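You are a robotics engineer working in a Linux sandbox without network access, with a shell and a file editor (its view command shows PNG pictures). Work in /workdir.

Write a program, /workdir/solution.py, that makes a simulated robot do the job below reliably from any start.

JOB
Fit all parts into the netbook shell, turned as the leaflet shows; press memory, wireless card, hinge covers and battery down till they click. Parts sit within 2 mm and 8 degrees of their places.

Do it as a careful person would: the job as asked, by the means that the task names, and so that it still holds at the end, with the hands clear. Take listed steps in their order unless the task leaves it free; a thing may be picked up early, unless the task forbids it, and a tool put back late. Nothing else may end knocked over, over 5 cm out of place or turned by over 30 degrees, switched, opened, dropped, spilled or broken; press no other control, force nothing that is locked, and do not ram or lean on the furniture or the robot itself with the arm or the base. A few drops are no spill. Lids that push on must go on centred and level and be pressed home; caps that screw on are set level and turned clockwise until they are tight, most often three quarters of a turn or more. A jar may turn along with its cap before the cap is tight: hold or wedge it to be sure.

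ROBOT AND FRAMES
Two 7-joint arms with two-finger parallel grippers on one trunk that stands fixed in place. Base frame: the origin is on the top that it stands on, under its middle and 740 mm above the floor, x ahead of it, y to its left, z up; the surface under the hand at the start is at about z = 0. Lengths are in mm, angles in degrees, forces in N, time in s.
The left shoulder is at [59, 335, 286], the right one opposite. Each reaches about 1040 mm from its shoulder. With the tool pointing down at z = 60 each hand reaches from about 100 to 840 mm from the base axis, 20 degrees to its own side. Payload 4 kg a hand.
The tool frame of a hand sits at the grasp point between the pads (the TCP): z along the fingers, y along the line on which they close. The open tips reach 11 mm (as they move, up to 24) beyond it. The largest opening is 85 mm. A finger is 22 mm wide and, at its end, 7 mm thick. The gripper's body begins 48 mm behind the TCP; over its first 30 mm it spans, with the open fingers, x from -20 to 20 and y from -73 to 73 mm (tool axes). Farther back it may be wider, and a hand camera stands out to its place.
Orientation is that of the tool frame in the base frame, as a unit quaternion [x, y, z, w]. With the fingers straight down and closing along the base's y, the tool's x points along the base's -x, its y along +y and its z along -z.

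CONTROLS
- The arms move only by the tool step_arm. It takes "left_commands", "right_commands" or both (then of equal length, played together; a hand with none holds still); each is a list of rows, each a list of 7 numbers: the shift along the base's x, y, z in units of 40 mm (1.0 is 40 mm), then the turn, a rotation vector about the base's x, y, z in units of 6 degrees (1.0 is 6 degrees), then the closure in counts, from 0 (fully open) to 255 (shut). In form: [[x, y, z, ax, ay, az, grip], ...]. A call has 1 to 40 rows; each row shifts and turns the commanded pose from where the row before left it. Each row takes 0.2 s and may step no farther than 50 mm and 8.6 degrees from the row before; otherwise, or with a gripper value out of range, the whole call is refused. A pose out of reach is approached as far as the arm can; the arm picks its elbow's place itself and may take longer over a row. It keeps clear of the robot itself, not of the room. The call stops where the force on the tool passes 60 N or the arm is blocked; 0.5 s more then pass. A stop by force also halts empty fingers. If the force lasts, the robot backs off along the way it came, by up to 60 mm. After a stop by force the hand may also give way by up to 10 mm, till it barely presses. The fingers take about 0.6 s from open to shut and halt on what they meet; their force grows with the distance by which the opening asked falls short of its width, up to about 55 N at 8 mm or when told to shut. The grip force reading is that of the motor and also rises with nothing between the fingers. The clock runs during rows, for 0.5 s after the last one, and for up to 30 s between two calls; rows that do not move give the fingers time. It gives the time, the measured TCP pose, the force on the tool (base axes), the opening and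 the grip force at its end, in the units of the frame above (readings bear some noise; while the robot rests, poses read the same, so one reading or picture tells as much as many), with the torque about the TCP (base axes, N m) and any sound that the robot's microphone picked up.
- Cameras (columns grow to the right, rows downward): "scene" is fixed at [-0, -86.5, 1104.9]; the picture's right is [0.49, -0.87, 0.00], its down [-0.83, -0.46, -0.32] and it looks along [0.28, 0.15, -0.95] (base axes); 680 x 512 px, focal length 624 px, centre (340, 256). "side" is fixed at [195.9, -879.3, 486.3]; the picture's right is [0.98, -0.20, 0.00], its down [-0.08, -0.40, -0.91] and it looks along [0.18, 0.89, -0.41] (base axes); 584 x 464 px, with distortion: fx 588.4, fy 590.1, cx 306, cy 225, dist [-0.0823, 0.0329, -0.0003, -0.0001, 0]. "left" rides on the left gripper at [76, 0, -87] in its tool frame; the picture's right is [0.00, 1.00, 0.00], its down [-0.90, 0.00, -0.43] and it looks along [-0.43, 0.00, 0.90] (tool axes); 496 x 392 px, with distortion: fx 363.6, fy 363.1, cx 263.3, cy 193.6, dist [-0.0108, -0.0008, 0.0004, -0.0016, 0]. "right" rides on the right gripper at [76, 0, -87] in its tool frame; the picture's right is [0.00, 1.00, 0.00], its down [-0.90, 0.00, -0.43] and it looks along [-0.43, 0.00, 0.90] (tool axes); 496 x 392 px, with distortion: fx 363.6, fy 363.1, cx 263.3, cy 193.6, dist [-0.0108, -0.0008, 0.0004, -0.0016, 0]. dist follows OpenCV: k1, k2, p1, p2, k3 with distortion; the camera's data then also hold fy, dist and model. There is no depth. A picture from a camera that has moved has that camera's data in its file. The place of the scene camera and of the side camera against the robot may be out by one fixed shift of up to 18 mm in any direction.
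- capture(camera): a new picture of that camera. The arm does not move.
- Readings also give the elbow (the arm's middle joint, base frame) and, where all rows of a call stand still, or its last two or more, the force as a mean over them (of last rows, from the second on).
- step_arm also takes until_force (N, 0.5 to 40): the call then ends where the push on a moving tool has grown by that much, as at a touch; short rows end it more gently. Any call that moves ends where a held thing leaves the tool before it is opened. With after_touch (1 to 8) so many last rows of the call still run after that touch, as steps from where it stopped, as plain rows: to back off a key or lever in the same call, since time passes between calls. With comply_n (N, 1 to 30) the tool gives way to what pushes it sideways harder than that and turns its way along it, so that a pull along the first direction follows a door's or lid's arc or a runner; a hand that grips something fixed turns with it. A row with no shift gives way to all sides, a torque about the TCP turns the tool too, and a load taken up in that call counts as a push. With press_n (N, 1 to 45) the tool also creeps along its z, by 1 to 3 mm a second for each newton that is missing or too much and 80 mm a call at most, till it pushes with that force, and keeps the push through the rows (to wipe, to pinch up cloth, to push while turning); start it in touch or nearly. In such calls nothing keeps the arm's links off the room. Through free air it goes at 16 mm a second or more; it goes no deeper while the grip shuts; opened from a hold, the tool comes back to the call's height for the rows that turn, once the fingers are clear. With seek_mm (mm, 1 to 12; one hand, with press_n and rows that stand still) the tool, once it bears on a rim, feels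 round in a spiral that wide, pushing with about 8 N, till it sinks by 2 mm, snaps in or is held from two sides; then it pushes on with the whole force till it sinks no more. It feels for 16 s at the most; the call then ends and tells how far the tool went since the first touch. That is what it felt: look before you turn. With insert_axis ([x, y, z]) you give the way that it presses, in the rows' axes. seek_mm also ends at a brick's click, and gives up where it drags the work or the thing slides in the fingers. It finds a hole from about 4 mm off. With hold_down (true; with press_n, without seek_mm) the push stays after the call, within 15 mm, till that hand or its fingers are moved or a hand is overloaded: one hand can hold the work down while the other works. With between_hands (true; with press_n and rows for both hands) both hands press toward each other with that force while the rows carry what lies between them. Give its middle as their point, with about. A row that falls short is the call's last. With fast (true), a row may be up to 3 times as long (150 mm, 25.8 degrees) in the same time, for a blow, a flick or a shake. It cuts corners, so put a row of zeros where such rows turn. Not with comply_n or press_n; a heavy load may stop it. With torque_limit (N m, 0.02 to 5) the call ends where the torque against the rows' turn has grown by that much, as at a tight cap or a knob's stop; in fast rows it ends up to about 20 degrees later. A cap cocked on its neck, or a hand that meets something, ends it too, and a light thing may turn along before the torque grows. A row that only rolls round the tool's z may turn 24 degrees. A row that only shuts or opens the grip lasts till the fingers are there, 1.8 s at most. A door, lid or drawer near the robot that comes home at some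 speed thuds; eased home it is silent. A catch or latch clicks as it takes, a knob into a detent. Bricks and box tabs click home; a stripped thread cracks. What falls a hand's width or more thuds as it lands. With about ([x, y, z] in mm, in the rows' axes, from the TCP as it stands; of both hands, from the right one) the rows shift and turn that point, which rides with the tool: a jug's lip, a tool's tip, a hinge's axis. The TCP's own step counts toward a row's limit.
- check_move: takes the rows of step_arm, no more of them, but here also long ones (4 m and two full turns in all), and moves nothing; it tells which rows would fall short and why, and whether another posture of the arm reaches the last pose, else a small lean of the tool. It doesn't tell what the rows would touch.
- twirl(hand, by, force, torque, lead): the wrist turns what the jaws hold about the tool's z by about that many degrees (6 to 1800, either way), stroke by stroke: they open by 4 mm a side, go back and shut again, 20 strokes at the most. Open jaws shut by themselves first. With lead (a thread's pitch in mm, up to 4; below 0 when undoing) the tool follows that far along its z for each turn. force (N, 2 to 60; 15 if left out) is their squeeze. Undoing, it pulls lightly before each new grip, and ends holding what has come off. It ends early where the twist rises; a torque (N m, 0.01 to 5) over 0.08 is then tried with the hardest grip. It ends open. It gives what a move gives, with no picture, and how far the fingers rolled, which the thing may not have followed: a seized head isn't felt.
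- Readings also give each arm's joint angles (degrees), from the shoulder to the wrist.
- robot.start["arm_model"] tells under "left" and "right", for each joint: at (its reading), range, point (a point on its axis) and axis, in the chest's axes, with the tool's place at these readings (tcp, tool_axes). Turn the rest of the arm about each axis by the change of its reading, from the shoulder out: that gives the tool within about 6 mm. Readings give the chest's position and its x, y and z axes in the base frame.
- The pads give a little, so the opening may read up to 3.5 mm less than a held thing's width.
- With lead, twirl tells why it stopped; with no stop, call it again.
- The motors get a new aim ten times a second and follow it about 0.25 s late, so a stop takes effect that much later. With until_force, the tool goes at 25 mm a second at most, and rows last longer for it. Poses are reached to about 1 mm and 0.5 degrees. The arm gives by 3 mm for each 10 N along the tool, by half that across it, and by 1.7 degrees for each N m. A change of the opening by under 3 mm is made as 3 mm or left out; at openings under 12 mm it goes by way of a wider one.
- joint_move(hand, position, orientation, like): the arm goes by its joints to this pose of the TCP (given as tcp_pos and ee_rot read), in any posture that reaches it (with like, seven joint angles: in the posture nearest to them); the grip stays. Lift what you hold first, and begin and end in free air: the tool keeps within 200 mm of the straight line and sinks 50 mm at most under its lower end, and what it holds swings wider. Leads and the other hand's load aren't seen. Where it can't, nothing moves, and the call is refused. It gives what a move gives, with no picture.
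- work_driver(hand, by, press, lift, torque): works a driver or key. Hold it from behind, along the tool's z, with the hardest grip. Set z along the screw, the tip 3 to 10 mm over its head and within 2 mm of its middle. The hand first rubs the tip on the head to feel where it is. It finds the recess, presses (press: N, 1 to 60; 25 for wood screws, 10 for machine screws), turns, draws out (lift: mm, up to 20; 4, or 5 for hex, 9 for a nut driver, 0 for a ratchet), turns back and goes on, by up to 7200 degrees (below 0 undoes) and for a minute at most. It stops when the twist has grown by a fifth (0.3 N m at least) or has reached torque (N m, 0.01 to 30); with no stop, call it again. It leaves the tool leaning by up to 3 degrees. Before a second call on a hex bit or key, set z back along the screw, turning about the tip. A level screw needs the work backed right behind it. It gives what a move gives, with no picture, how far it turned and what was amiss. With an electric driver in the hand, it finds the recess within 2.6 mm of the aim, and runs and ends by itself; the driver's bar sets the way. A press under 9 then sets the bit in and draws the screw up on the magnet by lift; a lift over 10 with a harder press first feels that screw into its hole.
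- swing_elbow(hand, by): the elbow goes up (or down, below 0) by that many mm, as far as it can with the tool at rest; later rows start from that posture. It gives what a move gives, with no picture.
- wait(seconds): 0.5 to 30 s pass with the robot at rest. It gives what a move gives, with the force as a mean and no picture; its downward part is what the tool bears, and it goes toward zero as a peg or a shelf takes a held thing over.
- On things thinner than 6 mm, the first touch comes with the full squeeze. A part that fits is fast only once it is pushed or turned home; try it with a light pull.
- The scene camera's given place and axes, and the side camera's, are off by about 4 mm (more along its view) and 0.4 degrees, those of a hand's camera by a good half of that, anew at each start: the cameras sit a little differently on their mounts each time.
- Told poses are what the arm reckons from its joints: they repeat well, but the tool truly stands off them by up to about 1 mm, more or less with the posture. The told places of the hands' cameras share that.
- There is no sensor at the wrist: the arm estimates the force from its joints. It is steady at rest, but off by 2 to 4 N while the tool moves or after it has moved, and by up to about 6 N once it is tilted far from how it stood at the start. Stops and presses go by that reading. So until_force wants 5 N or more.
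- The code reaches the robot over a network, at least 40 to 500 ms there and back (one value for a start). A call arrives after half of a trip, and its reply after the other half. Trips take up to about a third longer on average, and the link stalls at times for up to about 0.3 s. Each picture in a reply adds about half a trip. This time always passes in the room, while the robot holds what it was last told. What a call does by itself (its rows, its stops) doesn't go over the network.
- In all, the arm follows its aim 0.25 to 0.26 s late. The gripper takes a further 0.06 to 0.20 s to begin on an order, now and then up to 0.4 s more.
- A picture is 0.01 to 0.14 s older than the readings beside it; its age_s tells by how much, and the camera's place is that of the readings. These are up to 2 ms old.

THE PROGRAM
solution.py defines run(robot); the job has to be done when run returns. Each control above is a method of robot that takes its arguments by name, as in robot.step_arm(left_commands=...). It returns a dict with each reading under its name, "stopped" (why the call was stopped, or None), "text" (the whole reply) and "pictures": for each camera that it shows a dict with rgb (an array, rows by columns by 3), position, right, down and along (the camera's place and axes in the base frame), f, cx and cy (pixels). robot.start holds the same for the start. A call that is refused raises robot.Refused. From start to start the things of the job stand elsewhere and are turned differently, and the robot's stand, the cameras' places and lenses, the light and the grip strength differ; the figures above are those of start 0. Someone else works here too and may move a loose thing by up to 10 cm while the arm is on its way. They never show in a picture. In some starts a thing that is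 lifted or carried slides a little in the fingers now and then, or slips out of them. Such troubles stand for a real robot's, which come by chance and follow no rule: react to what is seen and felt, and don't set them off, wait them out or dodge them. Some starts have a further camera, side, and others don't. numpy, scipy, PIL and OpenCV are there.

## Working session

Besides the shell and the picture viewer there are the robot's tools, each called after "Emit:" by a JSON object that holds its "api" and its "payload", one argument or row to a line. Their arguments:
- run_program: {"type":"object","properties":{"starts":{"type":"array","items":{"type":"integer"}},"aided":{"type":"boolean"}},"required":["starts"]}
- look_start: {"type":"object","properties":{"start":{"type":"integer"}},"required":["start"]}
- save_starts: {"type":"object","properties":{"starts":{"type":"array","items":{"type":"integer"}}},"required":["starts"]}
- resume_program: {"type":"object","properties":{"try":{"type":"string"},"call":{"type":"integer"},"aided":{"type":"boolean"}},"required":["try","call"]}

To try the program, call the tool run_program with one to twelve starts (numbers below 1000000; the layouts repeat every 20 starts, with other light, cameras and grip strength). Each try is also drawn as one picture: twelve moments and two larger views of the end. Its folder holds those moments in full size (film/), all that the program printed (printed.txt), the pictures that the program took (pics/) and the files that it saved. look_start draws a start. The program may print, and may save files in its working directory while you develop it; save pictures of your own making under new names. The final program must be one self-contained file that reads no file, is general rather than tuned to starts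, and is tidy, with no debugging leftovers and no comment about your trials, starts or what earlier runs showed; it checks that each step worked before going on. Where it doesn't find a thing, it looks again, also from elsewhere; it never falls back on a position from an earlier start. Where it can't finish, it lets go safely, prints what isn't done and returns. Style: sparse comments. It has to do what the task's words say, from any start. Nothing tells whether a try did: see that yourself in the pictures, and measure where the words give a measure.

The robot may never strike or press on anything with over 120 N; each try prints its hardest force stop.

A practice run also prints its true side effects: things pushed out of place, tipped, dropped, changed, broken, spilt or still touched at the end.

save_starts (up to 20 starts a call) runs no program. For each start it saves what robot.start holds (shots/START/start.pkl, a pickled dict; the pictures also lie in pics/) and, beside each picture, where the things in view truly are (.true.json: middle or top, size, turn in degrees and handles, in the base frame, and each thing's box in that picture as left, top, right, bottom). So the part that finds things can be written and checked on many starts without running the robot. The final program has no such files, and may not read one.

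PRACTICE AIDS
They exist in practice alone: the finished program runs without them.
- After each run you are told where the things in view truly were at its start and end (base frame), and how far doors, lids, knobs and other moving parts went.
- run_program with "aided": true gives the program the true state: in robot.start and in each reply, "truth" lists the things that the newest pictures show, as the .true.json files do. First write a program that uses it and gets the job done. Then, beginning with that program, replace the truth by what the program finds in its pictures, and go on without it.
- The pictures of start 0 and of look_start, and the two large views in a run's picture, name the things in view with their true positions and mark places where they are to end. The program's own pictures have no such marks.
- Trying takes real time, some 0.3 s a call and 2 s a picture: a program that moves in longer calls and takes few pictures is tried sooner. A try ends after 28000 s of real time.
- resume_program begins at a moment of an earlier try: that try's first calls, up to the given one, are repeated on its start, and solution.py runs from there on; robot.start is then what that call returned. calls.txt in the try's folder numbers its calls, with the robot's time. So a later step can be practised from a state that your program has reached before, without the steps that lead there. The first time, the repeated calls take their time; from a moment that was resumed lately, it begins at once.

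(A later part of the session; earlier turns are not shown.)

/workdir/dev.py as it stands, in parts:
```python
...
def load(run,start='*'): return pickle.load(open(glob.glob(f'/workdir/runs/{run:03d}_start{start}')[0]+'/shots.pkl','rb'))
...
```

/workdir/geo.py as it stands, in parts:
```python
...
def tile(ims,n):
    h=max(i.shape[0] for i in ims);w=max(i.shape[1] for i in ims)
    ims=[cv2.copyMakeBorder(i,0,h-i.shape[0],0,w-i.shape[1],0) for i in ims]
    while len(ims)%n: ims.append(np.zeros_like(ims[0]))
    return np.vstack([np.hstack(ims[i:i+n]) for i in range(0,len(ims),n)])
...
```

```bash
cd /workdir && cat src/g_arm.py src/h_plan.py
```

```text
# ---------------------------------------------------------------- the arms

CRUISE = 44.0


def tool_turn(yaw, pitch=0.0):
    """Fingers down, turned by yaw; pitch leans the tool so that its camera looks more nearly straight down."""
    return rz(yaw) @ turn([0, pitch, 0]) @ DOWN


def yaw_and_lean(T):
    R = T[:3, :3] @ DOWN
    yaw = yaw_of(R)
    return yaw, turn_of(rz(-yaw) @ R)


def lean_of(T):
    return 180 - tilt_of(T)


def backed(T, distance):
    return shifted(T, -distance * T[:3, 2])


class Arm:
    """Moves one arm. goal is the commanded pose, pose the measured one."""

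    def __init__(self, robot, side):
        self.robot, self.side = robot, side
        chain = robot.start['arm_model'][side]
        chest = frame(np.array(robot.start['chest axes']).T, robot.start['chest position'])
        joints = apply(chest, chain['point'])
        self.shoulder = joints[1]
        self.upper, self.fore = norm(joints[3] - joints[1]), norm(joints[5] - joints[3])
        self.wrist = norm(apply(chest, chain['tcp']) - joints[5])
        self.outward = 1 if side == 'left' else -1
        self.mount, self.gain = MOUNT, 1.0
        self.counts = 0
        self.offset = np.zeros(3)
        self.heard = ''
        self.read(robot.start)
        self.goal = self.pose

    def read(self, reply):
        R = Rotation.from_quat(reply[self.side + '_ee_rot']).as_matrix()
        self.pose = frame(R, reply[self.side + '_tcp_pos'] + self.offset)
        self.force = np.array(reply[self.side + '_force'], float)
        self.width = float(reply[self.side + '_grip_width'])
        self.joints = np.array(reply[self.side + '_joint angles'], float)
        self.elbow = np.array(reply[self.side + '_elbow'], float)
        self.heard += reply.get('text', '')

    def posture(self, T):
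        """With the elbow up: the span from shoulder to wrist, its bearing, the wrist's bend and the last joint's winding."""
        v = T[:3, 3] - self.wrist * T[:3, 2] - self.shoulder
        span, bearing = norm(v), math.atan2(v[1], v[0])
        d = min(max(span, 150.0), self.upper + self.fore - 1)
        slope = math.asin(v[2] / span) - math.acos((self.fore ** 2 + d ** 2 - self.upper ** 2) / (2 * self.fore * d))
        cb, sb, cs, ss = math.cos(bearing), math.sin(bearing), math.cos(slope), math.sin(slope)
        M = np.array([[-ss * cb, -ss * sb, cs], [sb, -cb, 0], [cs * cb, cs * sb, ss]]) @ T[:3, :3]
        bend, aside = tilt_of(M), wrap(math.degrees(math.atan2(M[1, 2], M[0, 2])), 180)
        return span, math.degrees(bearing), bend, wrap(aside * min(1.0, bend / 30) - yaw_of(M))

    def strain(self, T):
        """0 for a comfortable pose, infinite for one out of reach."""
        span, bearing, bend, winding = self.posture(T)
        if not 245 < span < self.upper + self.fore - 12 or bend > 113 or abs(winding) > 163 or abs(bearing) > 140:
            return math.inf
        return (max(0, span - 640) + max(0, 330 - span) + max(0, abs(winding) - 120) + 2 * max(0, 20 - bend)) / 30

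    def path(self, A, B, winding, step):
        """Poses from A to B, swinging round the shoulder and turning the way that the last joint allows."""
        (yaw_a, lean_a), (yaw_b, lean_b) = yaw_and_lean(A), yaw_and_lean(B)
        (_, bearing_a, _, begin), (_, bearing_b, _, end) = self.posture(A), self.posture(B)
        begin = winding + wrap(begin - winding)
        if abs(wrap(yaw_b - yaw_a)) < 15 and abs(wrap(end - begin)) < 25:
            end = begin + wrap(end - begin)
        change = end - begin + bearing_b - bearing_a
        change += wrap(yaw_b - yaw_a - change)
        a, b = A[:3, 3], B[:3, 3]
        za, zb = (complex(*(p - self.shoulder)[:2]) for p in (a, b))
        sweep = np.angle(zb) - np.angle(za)
        length = norm(b - a) if abs(sweep) < 0.3 else norm([sweep * max(abs(za), abs(zb)), abs(zb) - abs(za), (b - a)[2]])
        n = max(1, math.ceil(length / step), math.ceil((abs(change) + norm(lean_b - lean_a)) / 8))
        poses = []
        for s in np.arange(1, n + 1) / n:
            p = a + s * (b - a)
            if abs(sweep) >= 0.3:
                z = (abs(za) + s * (abs(zb) - abs(za))) * np.exp(1j * (np.angle(za) + s * sweep))
                p[:2] = self.shoulder[:2] + [z.real, z.imag]
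            poses.append(frame(rz(yaw_a + s * change) @ turn(lean_a + s * (lean_b - lean_a)) @ DOWN, p))
        return poses, end

    def legs(self, stops, step=45.0):
        legs, last, winding = [], self.goal, -self.joints[6] * self.outward
        for stop in stops:
            leg, winding = self.path(last, stop, winding, step)
            legs.append(leg)
            last = stop
        return legs

    def rows(self, poses):
        return [[float(x) for x in np.r_[(B[:3, 3] - A[:3, 3]) / 40, turn_of(B[:3, :3] @ A[:3, :3].T) / 6]] + [self.counts]
                for A, B in zip([self.goal] + poses, poses)]

    def can(self, stops):
        """Asks the robot whether it could go through these poses."""
        legs = self.legs(stops)
        for stride in (2, 3, 5, 8, 12):
            poses = [T for leg in legs for T in leg[::-stride][::-1]]
            if len(poses) <= 40:
                break
        try:
            reply = self.robot.check_move(**{self.side + '_commands': self.rows(poses)})
        except self.robot.Refused:
            return False
        return 'fall short' not in reply['text']

    def send(self, rows, **options):
        reply = self.robot.step_arm(**{self.side + '_commands': rows}, **options)
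        self.read(reply)
        return reply['stopped']

    def still(self, n):
        return [[0.0] * 6 + [self.counts]] * n

    def move(self, *stops, rest=1, step=45.0, **options):
        """Goes through these poses, halting briefly at each; tells whether nothing stopped it."""
        poses = [T for leg in self.legs(stops, step) for T in leg + leg[-1:] * (len(leg) > 1)]
        rows = self.rows(poses) + self.still(rest)
        for k in range(0, len(rows), 40):
            if self.send(rows[k:k + 40], **options):
                self.goal = self.pose
                return False
        self.goal = stops[-1]
        return True

    def command_for(self, T):
        """The command that brings the tool to T, if it stands off its command as it does now."""
        return frame(T[:3, :3] @ self.pose[:3, :3].T @ self.goal[:3, :3], T[:3, 3] + self.goal[:3, 3] - self.pose[:3, 3])

    def home_in(self, T):
        """Comes to T always from the same side, so that the joints' friction leaves the same error each time."""
        T = self.command_for(T)
        above = backed(T, 5)
        return self.move(nudged(above, [1.2, 1.2, 0, 0, 0, 0.8]), above, backed(T, 2), T)

    def open_to(self, width):
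        self.counts = int(np.clip(round((85.2 - width) * 3), 0, 255))

    def jaws(self, width):
        self.open_to(width)
        self.send(self.still(1))
        self.send(self.still(1))

    def raise_elbow(self):
        way = unit(self.pose[:3, 3] - self.wrist * self.pose[:3, 2] - self.shoulder)
        out = self.elbow - self.shoulder
        out -= (out @ way) * way
        top = unit(UP - way[2] * way)
        if unit(out) @ top < 0.9 and norm(out) * top[2] - out[2] > 8:
            self.read(self.robot.swing_elbow(hand=self.side, by=float(norm(out) * top[2] - out[2])))

    def look(self):
        view = View(self.robot.capture(camera=self.side)['pictures'][self.side], self.mount, self.width, self.gain)
        self.offset = self.offset + view.tool[:3, 3] - self.pose[:3, 3]
        self.pose = view.tool
        return view


class Hand(Arm):
    """An arm that knows the bench and what it holds; hold is the held thing's pose in the tool's frame."""

    def __init__(self, robot, side):
        super().__init__(robot, side)
        self.bench = None
        self.held, self.hold = None, None
        self.parked = False

    def low_points(self):
        points = [fingers(round(w)).cloud for w in {self.width, max(0.0, 85.2 - self.counts / 3)}]
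        if self.held:
            points.append(apply(self.hold, self.held.kind.model.edge_points[::3]))
        return np.vstack(points)

    def lifted(self, T, height=CRUISE):
        return raised(T, max(0.0, self.bench.table + height - apply(T, self.low_points())[:, 2].min()))

    def routes(self, B):
        """Ways to B as lists of stops, each with the legs on which the fingers have to be clear of everything."""
        A = self.goal
        yield [B], [0]
        bearings = [self.posture(T)[1] for T in (A, B)]
        hubs = [self.shoulder + rz(bearing)[:, 0] * radius
                for radius in (400, 310, 500) for bearing in (np.mean(bearings), *bearings, -30 * self.outward)]
        for height in (CRUISE, 110, 200, 330):
            a, b = self.lifted(A, height), self.lifted(B, height)
            yield [a, b, B], [1]
            for hub in hubs:
                c, d = (frame(T[:3, :3], [hub[0], hub[1], T[2, 3]]) for T in (a, b))
                yield [a, c, d, b, B], [1, 2, 3]

    def travel(self, B):
        """Goes to B by a way that is clear of the room and in the arm's reach; tells whether it got there."""
        heights, low = self.bench.heights(self.held), self.low_points()
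        leeway = min(4.0, self.bench.headroom(heights, [self.goal, B], WRIST.cloud) - 1)
        refusals = 0
        for stops, open_legs in self.routes(B):
            legs = self.legs(stops, 20.0)
            if (self.bench.headroom(heights, sum(legs, []), WRIST.cloud) < leeway
                    or self.bench.headroom(heights, sum((legs[k] for k in open_legs), []), low) < 4):
                continue
            stops = [T for T, last in zip(stops, [self.goal] + stops) if np.abs(T - last).max() > 1e-3] or [B]
            if self.can(stops):
                self.parked = False
                if not self.move(*stops):
                    return False
                self.raise_elbow()
                if norm(self.pose[:3, 3] - B[:3, 3]) > 2.5:
                    self.goal = self.pose
                return norm(self.pose[:3, 3] - B[:3, 3]) < 8
            refusals += 1
            if refusals == 5:
                break
        return False

    def viewpoints(self, point, distance, seen, side):
        """Poses that show point, best first: easy to reach, unlike the views seen, and from this side if one is given."""
        options, now = [], self.posture(self.goal)[3]
        for yaw, pitch, far in itertools.product(range(0, 360, 20), (-14, 0, 20, 38), (1.0, 1.35, 1.9)):
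            R = tool_turn(yaw, pitch)
            way = R @ self.mount[:3, 2]
            T = frame(R, point - far * distance * way - R @ self.mount[:3, 3])
            cost = self.strain(T) + 6 * (far - 1) + abs(pitch) / 60 + abs(self.posture(T)[3] - now) / 120
            for view in seen:
                cost += 5 * max(0.0, 1 - norm(way - unit(point - view.camera[:3, 3])) / 0.62)
            if side is not None:
                cost += 10 * (1 - abs(way @ side))
            if cost < math.inf:
                options.append((cost, T, far * distance))
        heights, low = self.bench.heights(), self.low_points()
        for _, T, far in sorted(options, key=lambda option: option[0]):
            sight = apply(self.mount, np.outer(np.arange(20, 30 if side is UP else far - 50, 8), UP))
            if self.bench.headroom(heights, [T], np.vstack([WRIST.cloud, low, sight])) > 8:
                yield T

    def glance(self, point, distance, seen=(), side=None):
        """A picture of point, or None if this hand can't get one."""
        self.open_to(85)
        for T in itertools.islice(self.viewpoints(point, distance, seen, side), 0, 12, 2):
            if self.travel(T):
                return self.look()
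        return None

    def peek(self, inward):
        """A picture from on high that is taken without reaching out any further, for a room that isn't known yet."""
        self.open_to(85)
        out = (self.pose[:3, 3] - self.wrist * self.pose[:3, 2] - self.shoulder) * [1, 1, 0]
        wrist = self.shoulder * [1, 1, 0] + unit(out) * min(380.0, norm(out)) + UP * (390 + self.wrist)
        yaw = math.degrees(math.atan2(out[1], out[0])) - inward * self.outward
        T = backed(frame(tool_turn(yaw, 12), wrist), -self.wrist)
        return self.look() if self.can([T]) and self.move(T) else None

    def park(self):
        """Out of the other arm's way."""
        if self.parked:
            return
        self.open_to(85)
        heights = self.bench.heights()
        for bearing, radius in itertools.product((65, 85, 45, 25, 5, -15, -35), (400, 320)):
            bearing *= self.outward
            T = frame(tool_turn(bearing + 180), self.shoulder * [1, 1, 0] + rz(bearing) @ [radius, 0, 345])
            if self.bench.headroom(heights, [T], WRIST.cloud) > 10 and self.travel(T):
                self.parked = True
                return

# ---------------------------------------------------------------- choosing a grasp and a place to set down

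RELEASE = 1.7


class Grasp:
    """The tool turned by R on a grip, and shifted across it by offset; tips is where they first reach the faces."""

    def __init__(self, kind, grip, R, face, offset):
        self.R, self.width = R, grip.size[1]
        self.x, z = (face @ R[:, ::2] - [offset, 0]).T
        self.x, z = self.x[np.abs(self.x) <= 11], z[np.abs(self.x) <= 11]
        self.usable = len(z) > 0 and abs(self.x.mean()) < 6.5
        if self.usable:
            self.z = z - z.min() + 0.25
            self.tips = frame(R, grip.middle + R @ [offset, 0, z.min() - 0.25])
            self.deepest = min(10.0, self.z.max() + (1.3 if self.z.max() < 1.8 else 0.0))
            self.balance = apply(inv(self.tips), kind.model.middle)[0]
            self.base = grip.cost

    def cost(self, depth):
        held = self.z <= depth
        bite = 2 * (depth - self.z[held].mean()) if held.any() else 0.0
        if bite < 0.9:
            return math.inf
        x = self.x[held]
        return (self.base + 7 / bite + 0.06 * abs(x.mean() - self.balance) + 0.08 * abs(x.mean())
                + 0.04 * max(0.0, 14 - np.ptp(x)))

    def tool(self, depth):
        return backed(self.tips, tip_reach(self.width) - depth)


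@functools.lru_cache(maxsize=None)
def grasps_of(kind):
    """Lists of grasps, one list for each way of turning the tool."""
    families = []
    for grip in kind.grips:
        up = UP if abs(grip.axis[2]) < 0.5 else np.array([0.0, 1.0, 0.0])
        u, v = (np.linspace(0.25 - s / 2, s / 2 - 0.25, max(2, round(s / step))) for s, step in zip(grip.size[::2], (1, 0.5)))
        face = (u[:, None, None] * np.cross(grip.axis, up) + v[:, None] * up).reshape(-1, 3)
        for y, pitch in itertools.product((grip.axis, -grip.axis), np.arange(32) * 11.25):
            z = turn(pitch * y) @ -up
            families.append((np.c_[np.cross(y, z), y, z], grip, face))
    return families


def room(cloud, tips, width, spare, margin, inner):
    """How much further the fingers, opened by spare a side, could go in before they met the cloud."""
    q = (cloud - tips[:3, 3]) @ tips[:3, :3]
    x, y = np.abs(q[:, 0]), np.abs(q[:, 1]) - width / 2
    beyond = y - spare - 7 - margin
    lift = np.where((beyond > 0) | (x > 11 + margin), 13 + np.maximum(beyond, 0) / 0.64, 0)
    return (q[:, 2] + lift)[(y > inner) & (beyond < 23) & (x < 13 + margin)].min(initial=99.0)


class Plan:
    """Take the thing with hand, the tool at grasp in its frame, and bring it to target; seat is None on a detour."""

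    def __init__(self, cost, hand, family, grasp, width, spare, target, seat):
        self.cost, self.hand, self.family, self.grasp = cost, hand, family, grasp
        self.width, self.spare, self.target, self.seat = width, spare, target, seat


class Planner:
    OFFSETS = (0, 2, -2, 4, -4, 6, -6, 9, -9, 12, -12, 14.5, -14.5)

    def __init__(self, bench, hands, thing, banned):
        self.bench, self.hands, self.thing, self.banned = bench, hands, thing, banned
        self.kind = thing.kind
        self.heights = bench.heights(thing)
        self.around = bench.cloud(thing.middle, self.kind.model.radius + 42, thing)
        self.own = thing.cloud()
        self.families = grasps_of(self.kind)
        self.picks = functools.lru_cache(maxsize=None)(self.picks)
        self.strains = {}

    def rough_tool(self, family, pose):
        R, grip, _ = self.families[family]
        return pose @ backed(frame(R, grip.middle), tip_reach(grip.size[1]))

    def strain(self, hand, T):
        key = hand.side, (T.round(2) + 0.0).tobytes()
        if key not in self.strains:
            self.strains[key] = max(hand.strain(T), hand.strain(backed(T, 30))) + (1.0 if hand.parked else 0.0)
        return self.strains[key]

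    def clear(self, T):
        return self.bench.headroom(self.heights, [T, backed(T, 30), raised(T, 30)], WRIST.cloud) > 4

    def picks(self, family):
        """For one way of turning the tool: each grasp with the depth that the fingers reach, their spare and its cost."""
        R, grip, face = self.families[family]
        found = []
        for offset in self.OFFSETS:
            grasp = Grasp(self.kind, grip, R, face, offset)
            if not grasp.usable:
                continue
            tips = self.thing.pose @ grasp.tips
            for spare, margin, cost in ((4.0, 1.5, 0.0), (2.5, 1.0, 0.7), (1.7, 0.5, 1.6)):
                depth = min(grasp.deepest, room(self.around, tips, grasp.width, spare, margin, -margin) - 0.4,
                            room(self.own, tips, grasp.width, spare, margin, 0.5) - 0.4)
                if grasp.cost(depth) < math.inf:
                    found.append((grasp, depth, spare, cost))
                if depth == grasp.deepest:
                    break
        return found

    def best_grasp(self, family, target, cloud, drop):
        """The cheapest grasp of a family that has room both where the thing lies and at target."""
        best, there = None, {}
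        for grasp, depth, spare, cost in self.picks(family):
            if grasp not in there:
                there[grasp] = room(cloud, target @ grasp.tips, grasp.width, RELEASE, 0.6, -0.6) - 0.5
            depth = min(depth, max(there[grasp], min(2.0, there[grasp] + drop)))
            cost += grasp.cost(depth) + 2 * max(0.0, depth - there[grasp])
            if cost < (best[0] if best else math.inf):
                best = cost, grasp.tool(depth), grasp.width, spare
        if best and self.clear(self.thing.pose @ best[1]) and self.clear(target @ best[1]):
            return best
        return None

    def choose(self, options, cloud_at, seat):
        best = None
        for cost, hand, family, target in sorted(options, key=lambda option: option[0])[:400]:
            if best and cost + 0.7 >= best.cost:
                break
            found = self.best_grasp(family, target, cloud_at(target), 1.2 if seat else 0.0)
            if found and (not best or cost + found[0] < best.cost):
                best = Plan(cost + found[0], hand, family, *found[1:], target, seat)
        return best

    def takes(self, most_lean):
        """Each hand and family with which the thing is in reach where it lies, and the cost of that."""
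        for family in range(len(self.families)):
            T = self.rough_tool(family, self.thing.pose)
            if lean_of(T) < most_lean and abs(T[2, 1]) < 0.62:
                for hand in self.hands:
                    if (hand.side, family) not in self.banned and self.strain(hand, T) < math.inf:
                        yield hand, family, self.strain(hand, T) + lean_of(T) / 15 + self.families[family][1].cost

    def straight(self, seat):
        """The best plan that takes the thing right to its seat, or None."""
        options, targets = [], seat.poses()
        for hand, family, cost in self.takes(42):
            winding = hand.posture(self.rough_tool(family, self.thing.pose))[3]
            for target in targets:
                if (target[2, :3] @ self.families[family][0][:, 2]) < -0.92:
                    T = self.rough_tool(family, target)
                    more = self.strain(hand, T) + lean_of(T) / 7
                    if more < math.inf:
                        options.append((cost + more + abs(hand.posture(T)[3] - winding) / 200, hand, family, target))
        cloud = self.bench.cloud(apply(targets[0], self.kind.model.middle), self.kind.model.radius + 42, self.thing)
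        return self.choose(options, lambda target: cloud, seat)

    def outcome(self, family):
        """The cost and the tool's pitch with which the thing is best set down in this grasp, upright if it can be."""
        options = [(math.inf, 0.0)]
        for pitch in np.arange(-3, 5) * 11.25:
            rest, fall = self.kind.resting(self.families[family][0] @ tool_turn(0, pitch)[2])
            if fall < (24 if rest[2] > 0.9 else 13):
                options.append((25 * (1 - rest[2]) + abs(pitch) / 15 + fall / 5, pitch))
        return min(options)

    def detour(self, seat):
        """The best plan that sets the thing down in a free spot, from where it is easier to fit; or None."""
        spots = {hand: free_spots(self.bench, self.heights, self.hands, hand, self.thing, seat) for hand in self.hands}
        takes = []
        for hand, family, cost in self.takes(52):
            more, pitch = self.outcome(family)
            if more < math.inf and spots[hand]:
                takes.append((cost + more + spots[hand][0][0], hand, family, pitch, cost + more))
        options = []
        takes = (take for take in sorted(takes, key=lambda take: take[0])
                 if any(self.clear(self.thing.pose @ pick[0].tool(pick[1])) for pick in self.picks(take[2])[:2]))
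        for _, hand, family, pitch, cost in itertools.islice(takes, 12):
            for (more, spot), yaw in itertools.product(spots[hand], range(0, 360, 30)):
                target = lying(self.kind, tool_turn(yaw, pitch) @ self.families[family][0].T, spot)
                more += self.strain(hand, self.rough_tool(family, target)) + 2 * norm(turn_of(
                    seat.nearest(target)[:3, :3] @ target[:3, :3].T)) / 180
                if more < math.inf:
                    options.append((cost + more, hand, family, target))
        cloud = functools.lru_cache(maxsize=None)(
            lambda x, y: self.bench.cloud(np.array([x, y, 0]), self.kind.model.radius + 42, self.thing))
        return self.choose(options, lambda target: cloud(*apply(target, self.kind.model.middle)[:2].round()), None)


def lying(kind, R, spot):
    """The pose turned by R in which the middle is over spot and the lowest corner level with it."""
    p = spot - R @ kind.model.middle
    p[2] = spot[2] - (kind.model.corners @ R[2]).min()
    return frame(R, p)


def free_spots(bench, heights, hands, hand, thing, seat):
    """A few flat, free spots that hand reaches, each with a cost that is low where the way on to the seat is easy."""
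    def strain(arm, p):
        span = np.linalg.norm(p + UP * (arm.wrist + 25) - arm.shoulder, axis=-1)
        return (np.maximum(0, span - 560) + np.maximum(0, 380 - span)) / 50 + np.where((span > 700) | (span < 270), 50, 0)

    levels = bench.table + np.array([MAT_THICKNESS, 0.0])
    free = np.array([ndimage.distance_transform_edt(np.abs(heights - level) < 1) for level in levels]) * bench.CELL
    p = np.dstack([bench.grid, levels[free.argmax(0)]])
    goal, need = seat.poses()[0][:3, 3], thing.kind.model.radius + 12
    cost = (strain(hand, p) + np.min([strain(arm, p) + strain(arm, goal) for arm in hands], 0) + free.argmax(0)
            + np.maximum(0, need + 70 - free.max(0)) / 30 + np.linalg.norm(p - goal, axis=-1) / 300)
    cost[(free.max(0) < need) | (np.linalg.norm(p - thing.middle, axis=-1) < 30)] = math.inf
    spots = []
    while len(spots) < 4 and cost.min() < 50:
        ij = np.unravel_index(cost.argmin(), cost.shape)
        spots.append((cost[ij], p[ij]))
        cost[np.linalg.norm(p - p[ij], axis=-1) < 70] = math.inf
    return spots
```

```bash
cd /workdir && cat src/j_job.py body.py body_survey.py spy.py dev.py geo.py
```

```text
# ---------------------------------------------------------------- the job

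class Job:
    def __init__(self, robot):
        self.robot = robot
        self.hands = [Hand(robot, side) for side in ('left', 'right')]
        self.bench = Bench([(hand.shoulder, 55, 360) for hand in self.hands] + [(np.zeros(3), 48, 900)])
        for hand in self.hands:
            hand.bench = self.bench
        self.shell = Seat(SHELL, None, 0, 0, 0, 0)
        self.seats = leaflet_seats(self.shell)

    def use(self, hand):
        for other in self.hands:
            if other is not hand:
                other.park()
        return hand

    def glance(self, point, distance, seen=(), side=None, goal=None):
        """A picture of point by the hand that has it easiest, and would go on to goal most easily."""
        def effort(hand):
            spans = [norm(p + UP * hand.wrist - hand.shoulder) for p in (point, goal) if p is not None]
            return sum(max(0, span - 640) + max(0, 330 - span) for span in spans) + 60 * hand.parked

        for hand in sorted(self.hands, key=effort):
            if next(hand.viewpoints(point, distance, seen, side), None) is not None:
                view = self.use(hand).glance(point, distance, seen, side)
                if view:
                    return view
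        return None

    def screens(self, thing):
        """What may hide thing's edges, each with the distance behind an edge within which it spoils that edge."""
        below = [self.shell.thing] + ([thing.seat.on.thing] if thing.seat and thing.seat.on else [])

        def listed(view):
            found = [(fingers(round(view.width)), view.tool, 1.0)]
            eye = view.camera[:3, 3]
            for other in self.bench.things:
                a, b = thing.middle - eye, other.middle - eye
                if (other is not thing and other.kind.name != 'mat' and norm(unit(a) - unit(b))
                        < thing.kind.model.radius / norm(a) + other.kind.model.radius / norm(b)):
                    found.append((other.kind.model, other.pose, -0.5 if other in below else 2.0))
            return found
        return listed

    def refit(self, thing, views, spreads, slack, pose=None):
        pose = thing.pose if pose is None else pose
        return fit_edges(thing.kind.model, pose, views, spreads, slack, self.screens(thing))

    def put(self, thing, pose):
        """Notes a new pose, for thing and for all that is seated on it."""
        change = pose @ inv(thing.pose)
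        thing.pose = pose
        for other in self.bench.things:
            if other.seat and other.seat.on and other.seat.on.thing is thing:
                self.put(other, change @ other.pose)

    def track(self, seat, views, coarse=False):
        """Refits the shell, and what bears seat; tells whether they are where they were thought to be."""
        shell = self.shell.thing
        fit = self.refit(shell, views, (6, 3, 1.5, 1) if coarse else (2, 1), (4, 4, 0.4, 0.1, 0.1, 2))
        note('shell', fit, shell.pose)
        if fit.score < 0.35:
            return False
        self.put(shell, fit.pose)
        if seat.on is not self.shell:
            base = seat.on.thing
            fit = self.refit(base, views, (2, 1), (0.4, 0.4, 0.2, 0.2, 0.2, 20 / base.kind.model.radius))
            note('base', fit, base.pose)
            self.put(base, fit.pose)
        return True

    def take(self, thing, plan):
        """Picks thing up. Returns 'held', or 'barred' if the arm can't do this plan, or 'lost'."""
        hand = self.use(plan.hand)
        hand.open_to(plan.width + 2 * plan.spare)
        tool, end = thing.pose @ plan.grasp, plan.target @ plan.grasp
        before = hand.lifted(backed(tool, 30), thing.middle[2] + 22)
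        if not hand.travel(before) or not hand.can([backed(tool, 15), tool, raised(tool, 30), raised(end, 30), end]):
            return 'barred'
        tag('pregrasp')
        self.views.append(hand.look())
        fit = self.refit(thing, self.views[-1:], (3, 1.5, 1), (1, 1, 1, 2, 2, 2))
        note('pregrasp', fit, thing.pose)
        if fit.score < 0.3:
            return 'lost'
        fit = self.refit(thing, self.views, (1.5, 1), (1, 1, 1, 2, 2, 2))
        note('all', fit, thing.pose)
        thing.pose = fit.pose
        tool = thing.pose @ plan.grasp
        near = backed(tool, max(0.0, -apply(inv(tool), thing.kind.model.corners)[:, 2].min() + tip_reach(plan.width)) + 3)
        hand.move(hand.command_for(backed(near, 6)), hand.command_for(near), step=12)
        for _ in range(3):
            if norm(hand.pose[:3, 3] - near[:3, 3]) < 0.5:
                break
            hand.home_in(near)
        hand.move(hand.command_for(tool), step=3, until_force=8)
        if abs(hand.pose[2, 3] - tool[2, 3]) > 0.35:
            hand.move(hand.command_for(tool), step=3, until_force=8)
        note('at grasp', twist_between(tool, hand.pose))
        hand.jaws(plan.width - 6)
        hold = inv(hand.pose) @ thing.pose
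        if not -4.5 < hand.width - plan.width < 1.5:
            hand.jaws(plan.width + 2 * plan.spare)
            hand.move(backed(hand.goal, 30), step=15)
            return 'lost'
        planned = inv(plan.grasp)
        hold[:3, :3] = turn_onto(hold[:3, :3] @ planned[1, :3], [0, 1, 0]) @ hold[:3, :3]
        middle = apply(plan.grasp, [0, 0, tip_reach(plan.width)])
        hold[:3, 3] = apply(inv(hand.pose) @ thing.pose, middle) * [1, 0, 1] - hold[:3, :3] @ middle
        hand.held, hand.hold = thing, hold
        thing.seat = None
        up = hand.lifted(hand.goal)
        hand.move(raised(hand.goal, 6), up, step=12)
        return 'held'

    def in_hand(self, hand, view, coarse=False):
        """Refits the held thing's pose in the fingers; returns the fit's score."""
        thing = hand.held
        slack = stiffness_in(hand.hold, [0, 0, tip_reach(hand.width)], (2, 0.3, 0.5, 0.7, 2, 0.7))
        thing.pose = view.tool @ hand.hold
        fit = self.refit(thing, [view], (5, 2.5, 1.2, 1) if coarse else (2, 1), slack)
        note('in hand', fit, thing.pose)
        thing.pose, hand.hold = fit.pose, inv(view.tool) @ fit.pose
        return fit.score

    def let_go(self, hand, width):
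        thing = hand.held
        hand.move(frame(hand.goal[:3, :3], [*hand.goal[:2, 3], hand.pose[2, 3] - 0.3]), rest=0)
        thing.pose = hand.pose @ hand.hold
        hand.jaws(width + 2 * RELEASE)
        hand.held = None
        away = backed(hand.goal, 14)
        hand.move(away, hand.lifted(away), step=12)

    def set_down(self, hand, plan):
        kind = hand.held.kind
        end = plan.target @ inv(hand.hold)
        hand.travel(hand.lifted(end))
        hand.move(raised(end, 5), step=15)
        hand.move(hand.command_for(raised(end, -1.5)), step=2, until_force=7)
        self.let_go(hand, plan.width)

    def insert(self, hand, plan):
        seat, thing = plan.seat, hand.held

        def end():
            return seat.nearest(plan.target if seat.kind.turns else thing.pose) @ inv(hand.hold)

        thing.pose = plan.target
        if not hand.travel(hand.lifted(end())):
            return False
        tag('carry')
        view = hand.look()
        self.in_hand(hand, view, True)
        self.track(seat, [view], True)
        hover = seat.rim + 1.5
        hand.move(hand.command_for(raised(end(), hover + 6)), hand.command_for(raised(end(), hover)), step=12)
        for attempt in range(3):
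            for _ in range(5):
                tag('hover')
                view = hand.look()
                self.in_hand(hand, view)
                self.track(seat, [view])
                corners = apply(hand.hold, thing.kind.model.corners)
                off = apply(hand.pose, corners) - apply(raised(end(), hover), corners)
                note('off', off.mean(0), np.abs(off).max(0))
                if np.linalg.norm(off[:, :2], axis=1).max() < 0.35:
                    break
                hand.home_in(raised(end(), hover))
            hand.move(hand.command_for(raised(end(), -1.5)), step=2, until_force=9)
            short = hand.pose[2, 3] - end()[2, 3]
            note('down', hand.pose[:3, 3] - end()[:3, 3], hand.force)
            tag('down'); view = hand.look(); keep = hand.hold; self.in_hand(hand, view); hand.hold = keep
            if short < 1.5:
                break
            if attempt < 2:
                hand.move(raised(hand.goal, hover - short + 7), raised(hand.goal, hover - short + 1), step=6)
        self.let_go(hand, plan.width)
        thing.seat = seat
        seat.thing = thing
        return True

    def press(self, hand, seat):
        thing = seat.thing
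        top = apply(thing.pose, [0, 0, thing.kind.model.high[2]])
        R = min((tool_turn(yaw_of(thing.pose) + k) for k in (0, 180)), key=lambda R: norm(turn_of(R @ hand.goal[:3, :3].T)))
        tool = frame(R, top + UP * tip_reach(0))
        hand.open_to(0)
        hand.travel(hand.lifted(tool))
        hand.move(raised(tool, 5), step=12)
        hand.move(hand.command_for(raised(tool, 0.5)), step=3)
        hand.heard = ''
        for k in range(9):
            hand.move(raised(hand.goal, -2), rest=2)
            note('press', hand.pose[2, 3] - tool[2, 3], hand.force)
            if 'click' in hand.heard:
                break
        hand.move(raised(hand.goal, 12), hand.lifted(raised(hand.goal, 12)), step=12)

    def check(self, seat):
        thing = seat.thing
        tag('check')
        views = [self.glance(thing.middle, 150 + thing.kind.model.radius)]
        views.append(self.glance(thing.middle, 150 + thing.kind.model.radius, views))
        self.track(seat, views, True)
        place = seat.nearest(thing.pose)
        fit = self.refit(thing, views, (4, 2, 1), (2, 2, 2, 3, 3, 3), place)
        note('CHECK ' + thing.kind.name, fit, place)
        thing.pose = fit.pose

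    def fill(self, seat):
        banned = set()
        for attempt in range(4):
            goal = seat.poses()[0][:3, 3]
            thing = min((t for t in self.bench.things if t.kind is seat.kind and not t.seat), key=lambda t: norm(t.middle - goal))
            self.inspect(thing, goal)
            for _ in range(6):
                planner = Planner(self.bench, self.hands, thing, banned)
                plan = planner.straight(seat) or planner.detour(seat)
                note('PLAN', thing.kind.name, plan and (plan.hand.side, round(plan.cost, 1), plan.width, plan.spare, 'seat' if plan.seat else plan.target[:3, 3], plan.grasp[:3, 3], lean_of(thing.pose @ plan.grasp), lean_of(plan.target @ plan.grasp)))
                if not plan:
                    return
                result = self.take(thing, plan)
                note('take', result)
                if result != 'barred':
                    break
                banned.add((plan.hand.side, plan.family))
            if result != 'held':
                banned.add((plan.hand.side, plan.family))
                continue
            if not plan.seat:
                self.set_down(plan.hand, plan)
                continue
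            self.insert(plan.hand, plan)
            self.check(seat)
            if seat.kind.clicks:
                self.press(plan.hand, seat)
                self.check(seat)
            return
import traceback
NAMES={'green main board':BOARD,'coin cell':COIN,'copper heat sink':SINK,'flat fan':FAN,'port board':PORT,'flash drive':DRIVE,'card reader':READER,'charging inlet':INLET,'netbook speaker':SPEAKER,'drive buffer':BUFFER,'lid hinge':HINGE,'blue memory module':MEMORY,'wireless card':WIRELESS,'hinge cover':COVER}
def centred(kind,R,c): return frame(R,np.array(c,float)-R@kind.model.middle)
class Aided(Job):
    def inspect(self,thing,goal):
        tag('inspect');d=150+thing.kind.model.radius
        self.views=[self.glance(thing.middle,d,goal=goal)];self.views.append(self.glance(thing.middle,d,self.views,goal=goal))
        seeds=[thing.pose]
        if getattr(thing,'tilt',0)>3: seeds=[centred(thing.kind,turn(thing.tilt*rz(a)[:,0])@thing.pose[:3,:3],thing.middle) for a in range(0,360,30)]
        if thing.kind in(COVER,): seeds=[centred(thing.kind,rz(a)@thing.pose[:3,:3],thing.middle) for a in range(0,180,20)]
        thing.tilt=0
        fit=max((self.refit(thing,self.views,(6,3,1.5,1),(3,3,3,6,6,6),T) for T in seeds),key=lambda f:f.score)
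        note('inspect '+thing.kind.name,fit,thing.pose);thing.pose=fit.pose
def run(robot):
    global SPY
    SPY=robot=Spy(robot)
    try:
        j=Aided(robot);b=j.bench
        for h,m in zip(j.hands,MOUNTS):h.mount=np.array(m)
        S=flat(352.8,.3,8,-90);j.shell.thing=Thing(SHELL,S);b.things=[j.shell.thing,Thing(mat_kind(700,310),flat(331.5,-5,0,-90))]
        for t in robot.start['truth']:
            k=NAMES[t['name']];th=Thing(k,centred(k,rz(t['yaw']),t['centre']));th.tilt=t['tilt'];b.things.append(th)
        b.things+=[Thing(COVER,flat(115.4,122.2,0,0)),Thing(COVER,flat(137.5,-294.8,0,0)),Thing(BATTERY,flat(193.1,45,8,-99.4))]
        b.things+=[Thing(STRIP,flat(419.4,297,8,0)),Thing(STRIP,flat(419.7,213.4,8,0))]
        j.seats=j.seats[8:]
        q=apply(inv(S),np.dstack([b.grid,b.hull]))
        b.hull=np.maximum(b.hull,np.where((abs(q[...,0]-15)<215)&(q[...,1]>170),np.minimum(280,(q[...,1]-168)*2),0))
        b.hull=np.maximum(b.hull,np.where((q[...,0]>440)|(q[...,1]>300),200,0))
        b.hull=np.maximum(b.hull,np.where(b.grid[...,0]<20,2,0))
        for t in b.things:
            if getattr(t,'tilt',0)>3 and t.kind is HINGE: j.inspect(t,None)
        for seat in j.seats:
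            note('=====',seat.kind.name)
            try: j.fill(seat)
            except Exception: note(traceback.format_exc());print('EXC')
    except Exception: note(traceback.format_exc());print('EXC')
    finally: robot.save()
MOUNTS=[[[-0.0014140547558910662, -0.9038006532861135, -0.4279513752387547, 72.96990796915746], [0.9999987191162393, -0.0009571416706293211, -0.0012828272304134735, -0.285054201954014], [0.0007498099946568117, -0.42795264107073394, 0.9038008490732653, -85.67966928570748], [0.0, 0.0, 0.0, 1.0]], [[-0.0009802959595649943, -0.9020371315375542, -0.43165733209032026, 76.98124914707361], [0.9999994916467073, -0.0009861625610902418, -0.0002102135343174174, -1.2504635226776561], [-0.0002360638866214639, -0.4316573187273725, 0.9020376397151822, -88.53632083068295], [0.0, 0.0, 0.0, 1.0]]]
import traceback
def run(robot):
    global SPY
    SPY=robot=Spy(robot)
    try:
        j=Job(robot);b=j.bench;views=[]
        tag('first')
        for inward in (20,70,-30):
            views+=[v for v in [h.peek(inward) for h in j.hands] if v]
            sc,G=guess_shell(b,views);f=fit_shell(G,views);note('guess',sc,G[:3,3],yaw_of(G),f.score,f.pose[:3,3],yaw_of(f.pose))
            if sc>1.3 and f.score>.3: break
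        j.shell.thing=Thing(SHELL,f.pose);b.things=[j.shell.thing];b.add_wall(f.pose)
        tag('over');v=j.glance(G[:3,3],420,side=UP);f=fit_shell(G,[v]);note('over',f.score,f.pose[:3,3],yaw_of(f.pose));S=j.shell.thing.pose=f.pose
        for h in sorted(j.hands,key=lambda h:h.parked):
            j.use(h);b.hull=np.maximum(b.posts,UNSEEN);tag('survey');todo=[]
            for x,y in itertools.product((-330,-110,110,330),(-250,-60,120)):
                p=apply(S,[x,y,0])
                if min(j.hands,key=lambda a:abs(norm((p-a.shoulder)[:2])-400)) is h: todo.append(p)
            while todo:
                todo.sort(key=lambda p:-norm(p-h.pose[:3,3]));p=todo.pop();t=time.time()
                v=h.glance(p,420,side=UP);note('survey',apply(inv(S),p),v is not None)
            q=apply(inv(S),np.dstack([b.grid,b.hull]))
            hull=np.maximum(b.posts,np.where((abs(q[...,0]-15)<215)&(q[...,1]>170),np.minimum(280,(q[...,1]-168)*2),30))
            b.hull=np.maximum(hull,np.where((abs(q[...,0])>400)|(q[...,1]>300),285,0))
            tag('calib');seen=[]
            for k in range(4):
                v=h.glance(S[:3,3],290,seen)
                if v: seen.append(v)
            h.mount,T=calibrate(seen,S);note('shell',T[:3,3],yaw_of(T),tilt_of(T))
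    except Exception: note(traceback.format_exc());print('EXC')
    finally: robot.save()

import pickle, time
class Spy:
    """dev only: logs calls and keeps pictures"""
    def __init__(s, robot):
        s.r = robot; s.start = robot.start; s.Refused = robot.Refused; s.shots = []; s.n = 0; s.tag = ''; s.last = robot.start
        s.log = open('log.txt', 'w'); s.t0 = time.time()
    def note(s, *a):
        with np.printoptions(precision=2, suppress=True, linewidth=250): print(*a, file=s.log, flush=True)
    def save(s): pickle.dump(s.shots, open('shots.pkl', 'wb'))
    def __getattr__(s, name):
        def call(**kw):
            s.n += 1
            try: r = getattr(s.r, name)(**kw)
            except s.Refused as e:
                s.note('  #%d %s REFUSED %s' % (s.n, name, e)); raise
            if name == 'capture':
                h = kw['camera']; c = dict(r['pictures'][h]); c['jpg'] = None
                c.update(tag=s.tag, hand=h, n=s.n, truth=r.get('truth'), width=s.last.get(h + '_grip_width'))
                s.shots.append(c); s.note('  #%d pic %d %s %s' % (s.n, len(s.shots) - 1, h, s.tag))
            elif name == 'check_move': s.note('  #%d check' % s.n, r['text'].replace('\n', ' | ')[:400])
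            else:
                s.last = r; h = kw.get('hand') or ('left' if 'left_commands' in kw else 'right')
                extra = [l for l in r['text'].split('\n') if not l.startswith(('left_', 'right_', 'chest', 't:', 'left joints', 'right joints'))]
                rows = kw.get(h + '_commands', [])
                s.note('  #%d t%.0f %s %s' % (s.n, r['t'], name[:4], h[0]), len(rows), 'g%s' % (rows[-1][6] if rows else ''), r[h + '_tcp_pos'], 'F', r[h + '_force'], 'w', r[h + '_grip_width'], r[h + '_finger_force'],
                       'q', [round(q) for q in r[h + '_joint angles']], {k: v for k, v in kw.items() if 'commands' not in k} or '', extra or '')
            return r
        return call
SPY = None
def note(*a):
    if SPY is None: return
    a = list(a)
    if len(a) == 3 and isinstance(a[1], Fit): a = [a[0], 's%.2f n%d' % (a[1].score, a[1].count), twist_between(a[2], a[1].pose)]
    SPY.note(*a)
def tag(t):
    if SPY: SPY.tag = t
import sys,glob,pickle,json,time
sys.path.insert(0,'/workdir')
from geo import tile,ortho,proj,tri,onz
for f in sorted(glob.glob('/workdir/src/*.py')):
    exec(compile(open(f).read(),f,'exec'))
np.set_printoptions(precision=2,suppress=True,linewidth=170)
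def load(run,start='*'): return pickle.load(open(glob.glob(f'/workdir/runs/{run:03d}_start{start}')[0]+'/shots.pkl','rb'))
def draw(view,items,scale=3,crop=None,screens=None,rot=True):
    im=cv2.resize(view.rgb[:,:,::-1],None,fx=scale,fy=scale,interpolation=cv2.INTER_CUBIC);pts=[]
    for model,T in items:
        o=Outline(view,model,T,3,screens(view) if screens else (),most=3000)
        if not len(o.points): continue
        off,w,J=o.match(T,1.2);pts.append(o.uv)
        for uv,ww in zip(o.uv,w/np.where(o.crease,.5,1)):
            p=((uv+.5)*scale-.5)*8
            cv2.circle(im,(int(p[0]),int(p[1])),8,(0,255,0) if ww>.4 else (255,0,255),-1,cv2.LINE_AA,3)
    if crop and pts:
        p=np.vstack(pts);c=(p.min(0)+p.max(0))/2*scale;r=max((p.max(0)-p.min(0)).max()*scale*.62,20)
        f=crop/2/r;im=cv2.warpAffine(im,np.array([[f,0,crop/2-f*c[0]],[0,f,crop/2-f*c[1]]]),(crop,crop),flags=cv2.INTER_LINEAR)
    elif crop: im=cv2.resize(im,(crop,crop))
    return cv2.rotate(im,cv2.ROTATE_180) if rot else im
def shape_fit(build,par,free,obs,spreads=(3,2,1.2,.8,.8),sig=None,screens=None,pprior=3.0,verbose=True):
    """obs: list of [view,T]; each view gets its own pose with prior sig about its T."""
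    par=dict(par);p0=dict(par);Ts=[T for v,T in obs];sig=np.diag(1/np.square(sig if sig is not None else [.7,.7,.7,.15,.15,.15]))
    V=lambda p:np.vstack([s.points for s in build(p)])
    for sp in spreads:
        m=Model(build(par),1.5);v0=V(par);D=np.stack([(V({**par,k:par[k]+.01})-v0)/.01 for k in free],-1)
        outs=[Outline(v,m,T,round(2*sp+1),screens(v) if screens else (),most=1500) for (v,_),T in zip(obs,Ts)]
        n=len(free);dp=np.zeros(n)
        for it in range(3):
            N=n+6*len(obs);H=np.zeros((N,N));b=np.zeros(N);H[:n,:n]+=np.eye(n)/pprior**2;b[:n]-=(dp+np.array([par[k]-p0[k] for k in free]))/pprior**2;res=[]
            for j,o in enumerate(outs):
                s=slice(n+6*j,n+6*j+6);H[s,s]+=sig;b[s]+=sig@twist_between(Ts[j],obs[j][1])
                if not len(o.points): continue
                e=m.ends[o.index];a=m.share[o.index][:,:,None];dP=D[e[:,0]]*(1-a)+D[e[:,1]]*a
                o.points=m.edge_points[o.index]+dP@dp
                off,w,J=o.match(Ts[j],sp);Jp=np.einsum('nk,nkp->np',J[:,:3],dP);res.append(off[w>.3]);w=w/sp**2
                A=np.c_[Jp,J];idx=np.r_[:n,n+6*j:n+6*j+6];H[np.ix_(idx,idx)]+=A.T@(A*w[:,None]);b[idx]+=A.T@(off*w)
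            x=np.linalg.solve(H,b);dp+=x[:n];Ts=[nudged(T,x[n+6*j:n+6*j+6]) for j,T in enumerate(Ts)]
        for k,d in zip(free,dp):par[k]+=d
    sd=np.sqrt(np.diag(np.linalg.inv(H)))[:n]
    if verbose:print('rms %.2f'%np.concatenate(res).std(),' '.join('%s=%.2f(%.2f)'%(k,par[k],s) for k,s in zip(free,sd)))
    return par,Ts
def handeye(views,Ts,mount=None,kin=(.4,.4,.4,.06,.06,.06)):
    """views with fitted object poses Ts -> mount, object pose"""
    from scipy.optimize import least_squares
    CO=[inv(v.camera)@T for v,T in zip(views,Ts)]
    def f(x):
        X=nudged(MOUNT,x[:6]);O=nudged(Ts[0],x[6:])
        return np.r_[np.concatenate([twist_between(v.tool,O@inv(c)@inv(X))/kin for v,c in zip(views,CO)]),x[:6]/[3,3,3,.3,.3,.3]]
    r=least_squares(f,np.zeros(12),loss='soft_l1');x=r.x
    return nudged(MOUNT,x[:6]),nudged(Ts[0],x[6:]),(r.fun[:-6].reshape(-1,6)*kin)
import numpy as np, cv2, json
def ray(c,uv):
    K=np.array([[c['f'],0,c['cx']],[0,c.get('fy',c['f']),c['cy']],[0,0,1.]])
    n=cv2.undistortPoints(np.array(uv,float).reshape(-1,1,2),K,np.array(c.get('dist',[0,0,0,0,0]),float)).reshape(-1,2)
    R=np.array([c['right'],c['down'],c['along']],float)
    d=np.c_[n,np.ones(len(n))]@R
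    return np.array(c['position'],float),d/np.linalg.norm(d,axis=1)[:,None]
def tri(obs):
    A=np.zeros((3,3));b=np.zeros(3)
    for c,uv in obs:
        o,d=ray(c,uv);M=np.eye(3)-np.outer(d[0],d[0]);A+=M;b+=M@o
    return np.linalg.solve(A,b)
def onz(c,uv,z):
    o,d=ray(c,uv);return o+d*((z-o[2])/d[:,2])[:,None]
def proj(c,P):
    R=np.array([c['right'],c['down'],c['along']],float);q=(np.array(P,float).reshape(-1,3)-c['position'])@R.T
    K=np.array([[c['f'],0,c['cx']],[0,c.get('fy',c['f']),c['cy']],[0,0,1.]])
    return cv2.projectPoints(q.reshape(-1,1,3),np.zeros(3),np.zeros(3),K,np.array(c.get('dist',[0]*5),float))[0].reshape(-1,2)
def tile(ims,n):
    h=max(i.shape[0] for i in ims);w=max(i.shape[1] for i in ims)
    ims=[cv2.copyMakeBorder(i,0,h-i.shape[0],0,w-i.shape[1],0) for i in ims]
    while len(ims)%n: ims.append(np.zeros_like(ims[0]))
    return np.vstack([np.hstack(ims[i:i+n]) for i in range(0,len(ims),n)])
def ortho(c,T,x0,x1,y0,y1,z,s,grid=10):
    xs=np.arange(x0,x1,1/s)+.5/s;ys=np.arange(y1,y0,-1/s)-.5/s
    X,Y=np.meshgrid(xs,ys);P=np.c_[X.ravel(),Y.ravel(),np.full(X.size,z)]@T[:3,:3].T+T[:3,3]
    uv=proj(c,P).reshape(*X.shape,2).astype(np.float32)
    im=cv2.remap(np.ascontiguousarray(c['rgb'][:,:,::-1]),uv[...,0],uv[...,1],cv2.INTER_CUBIC)
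    if grid:
        for x in np.arange(np.ceil(x0/grid)*grid,x1,grid):
            for y in np.arange(np.ceil(y0/grid)*grid,y1,grid):
                cv2.circle(im,(int((x-x0)*s),int((y1-y)*s)),1,(255,0,255),-1)
            cv2.putText(im,'%d'%x,(int((x-x0)*s)-10,12),0,.4,(0,255,255))
        for y in np.arange(np.ceil(y0/grid)*grid,y1,grid): cv2.putText(im,'%d'%y,(0,int((y1-y)*s)+4),0,.4,(0,255,255))
    return im
def pose(x,y,z,yaw):
    T=np.eye(4);a=np.radians(yaw);T[:2,:2]=[[np.cos(a),-np.sin(a)],[np.sin(a),np.cos(a)]];T[:3,3]=x,y,z;return T
```

View /workdir/start0/pics/000_scene.png

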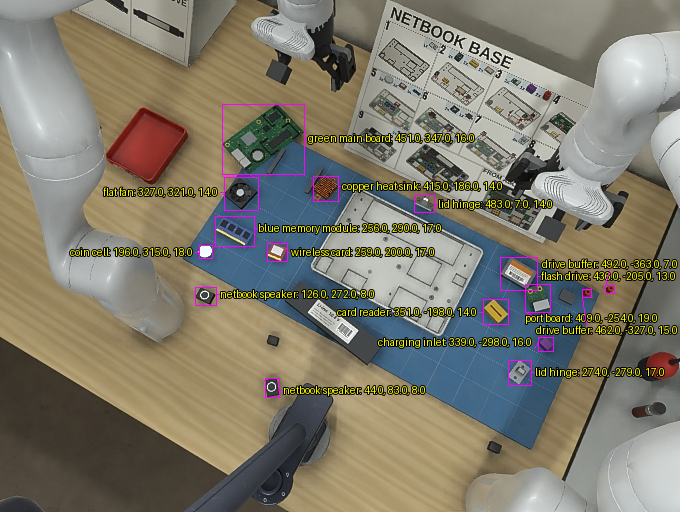

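```bash
cd /workdir && cat > sv.py <<'EOF'
from dev import *
def note(*a): pass
def tag(t): pass
RUN={**{s:11 for s in [0,2,3,4,5,6,7,8,9]},**{s:12 for s in [1,10,11,12,13,14,16,17,18,19]},15:10}
def shots(s): return load(RUN[s],s)
EOF
python3 -c "
from sv import *
sh=shots(2)
print([(c['tag'],c['hand'][0]) for c in sh])
ims=[cv2.resize(c['rgb'][:,:,::-1],None,fx=.75,fy=.75,interpolation=cv2.INTER_AREA) for c in sh if c['tag'] in('survey','over','first')]
cv2.imwrite('v/a.png',tile(ims,4))
"; ls shots/0/pics; cat shots/0/pics/*scene.true.json | head -c 1500
```

```text
[('first', 'l'), ('first', 'r'), ('over', 'l'), ('survey', 'l'), ('survey', 'l'), ('survey', 'l'), ('survey', 'l'), ('survey', 'l'), ('survey', 'l'), ('calib', 'l'), ('calib', 'l'), ('calib', 'l'), ('calib', 'l'), ('survey', 'r'), ('survey', 'r'), ('survey', 'r'), ('survey', 'r'), ('survey', 'r'), ('survey', 'r'), ('calib', 'r'), ('calib', 'r'), ('calib', 'r'), ('calib', 'r')]
000_left.json
000_left.png
000_left.true.json
000_right.json
000_right.png
000_right.true.json
000_scene.json
000_scene.png
000_scene.true.json
000_side.json
000_side.png
000_side.true.json
{"time_s": 0.0, "things": [{"name": "green main board", "centre": [451.0, 347.0, 16.0], "size": [140.0, 86.0, 15.0], "yaw": -20.0, "tilt": 0, "foot_top_z": [8.0, 23.0], "box": [222, 104, 304, 174]}, {"name": "coin cell", "centre": [196.0, 315.0, 18.0], "size": [24.0, 24.0, 5.0], "yaw": -90.0, "tilt": 0, "foot_top_z": [15.0, 20.0], "box": [199, 245, 212, 258]}, {"name": "copper heat sink", "centre": [415.0, 186.0, 14.0], "size": [58.0, 34.0, 12.0], "yaw": 170.0, "tilt": 0, "foot_top_z": [8.0, 20.0], "box": [313, 176, 338, 201]}, {"name": "flat fan", "centre": [327.0, 321.0, 14.0], "size": [45.0, 45.0, 11.0], "yaw": -101.0, "tilt": 0, "foot_top_z":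 [8.0, 19.0], "box": [224, 177, 258, 210]}, {"name": "port board", "centre": [409.0, -254.0, 19.0], "size": [44.0, 34.0, 12.0], "yaw": -136.0, "tilt": 14, "foot_top_z": [8.0, 30.0], "box": [525, 284, 550, 312]}, {"name": "flash drive", "centre": [436.0, -205.0, 13.0], "size": [54.0, 39.0, 10.0], "yaw": -94.0, "tilt": 0, "foot_top_z": [8.0, 18.0], "box": [500, 257, 537, 290]}, {"name": "card reader", "centre": [351.0, -198.0, 14.0], "size": [36.0, 24.0, 11.0], "yaw": -110.0, "tilt": 0, "foot_top_z": [8.0, 19.0], "box": [483, 299, 508, 324]}, {"name": "charging inlet", "centre": [339.0, -298.0, 16.0], "size": [18.0, 14.0, 15.0], "yaw": -108.0, "tilt": 0, "foot_top_z": [8.0, 23.0], "box": [538, 337, 553, 351]}, {"name": "netbook speaker", "centre": [126.0, 272.0, 8.0], "size": [20.0, 28.0, 15.0], "yaw": -176.0, "tilt": 0, "foot_top_z": [
```

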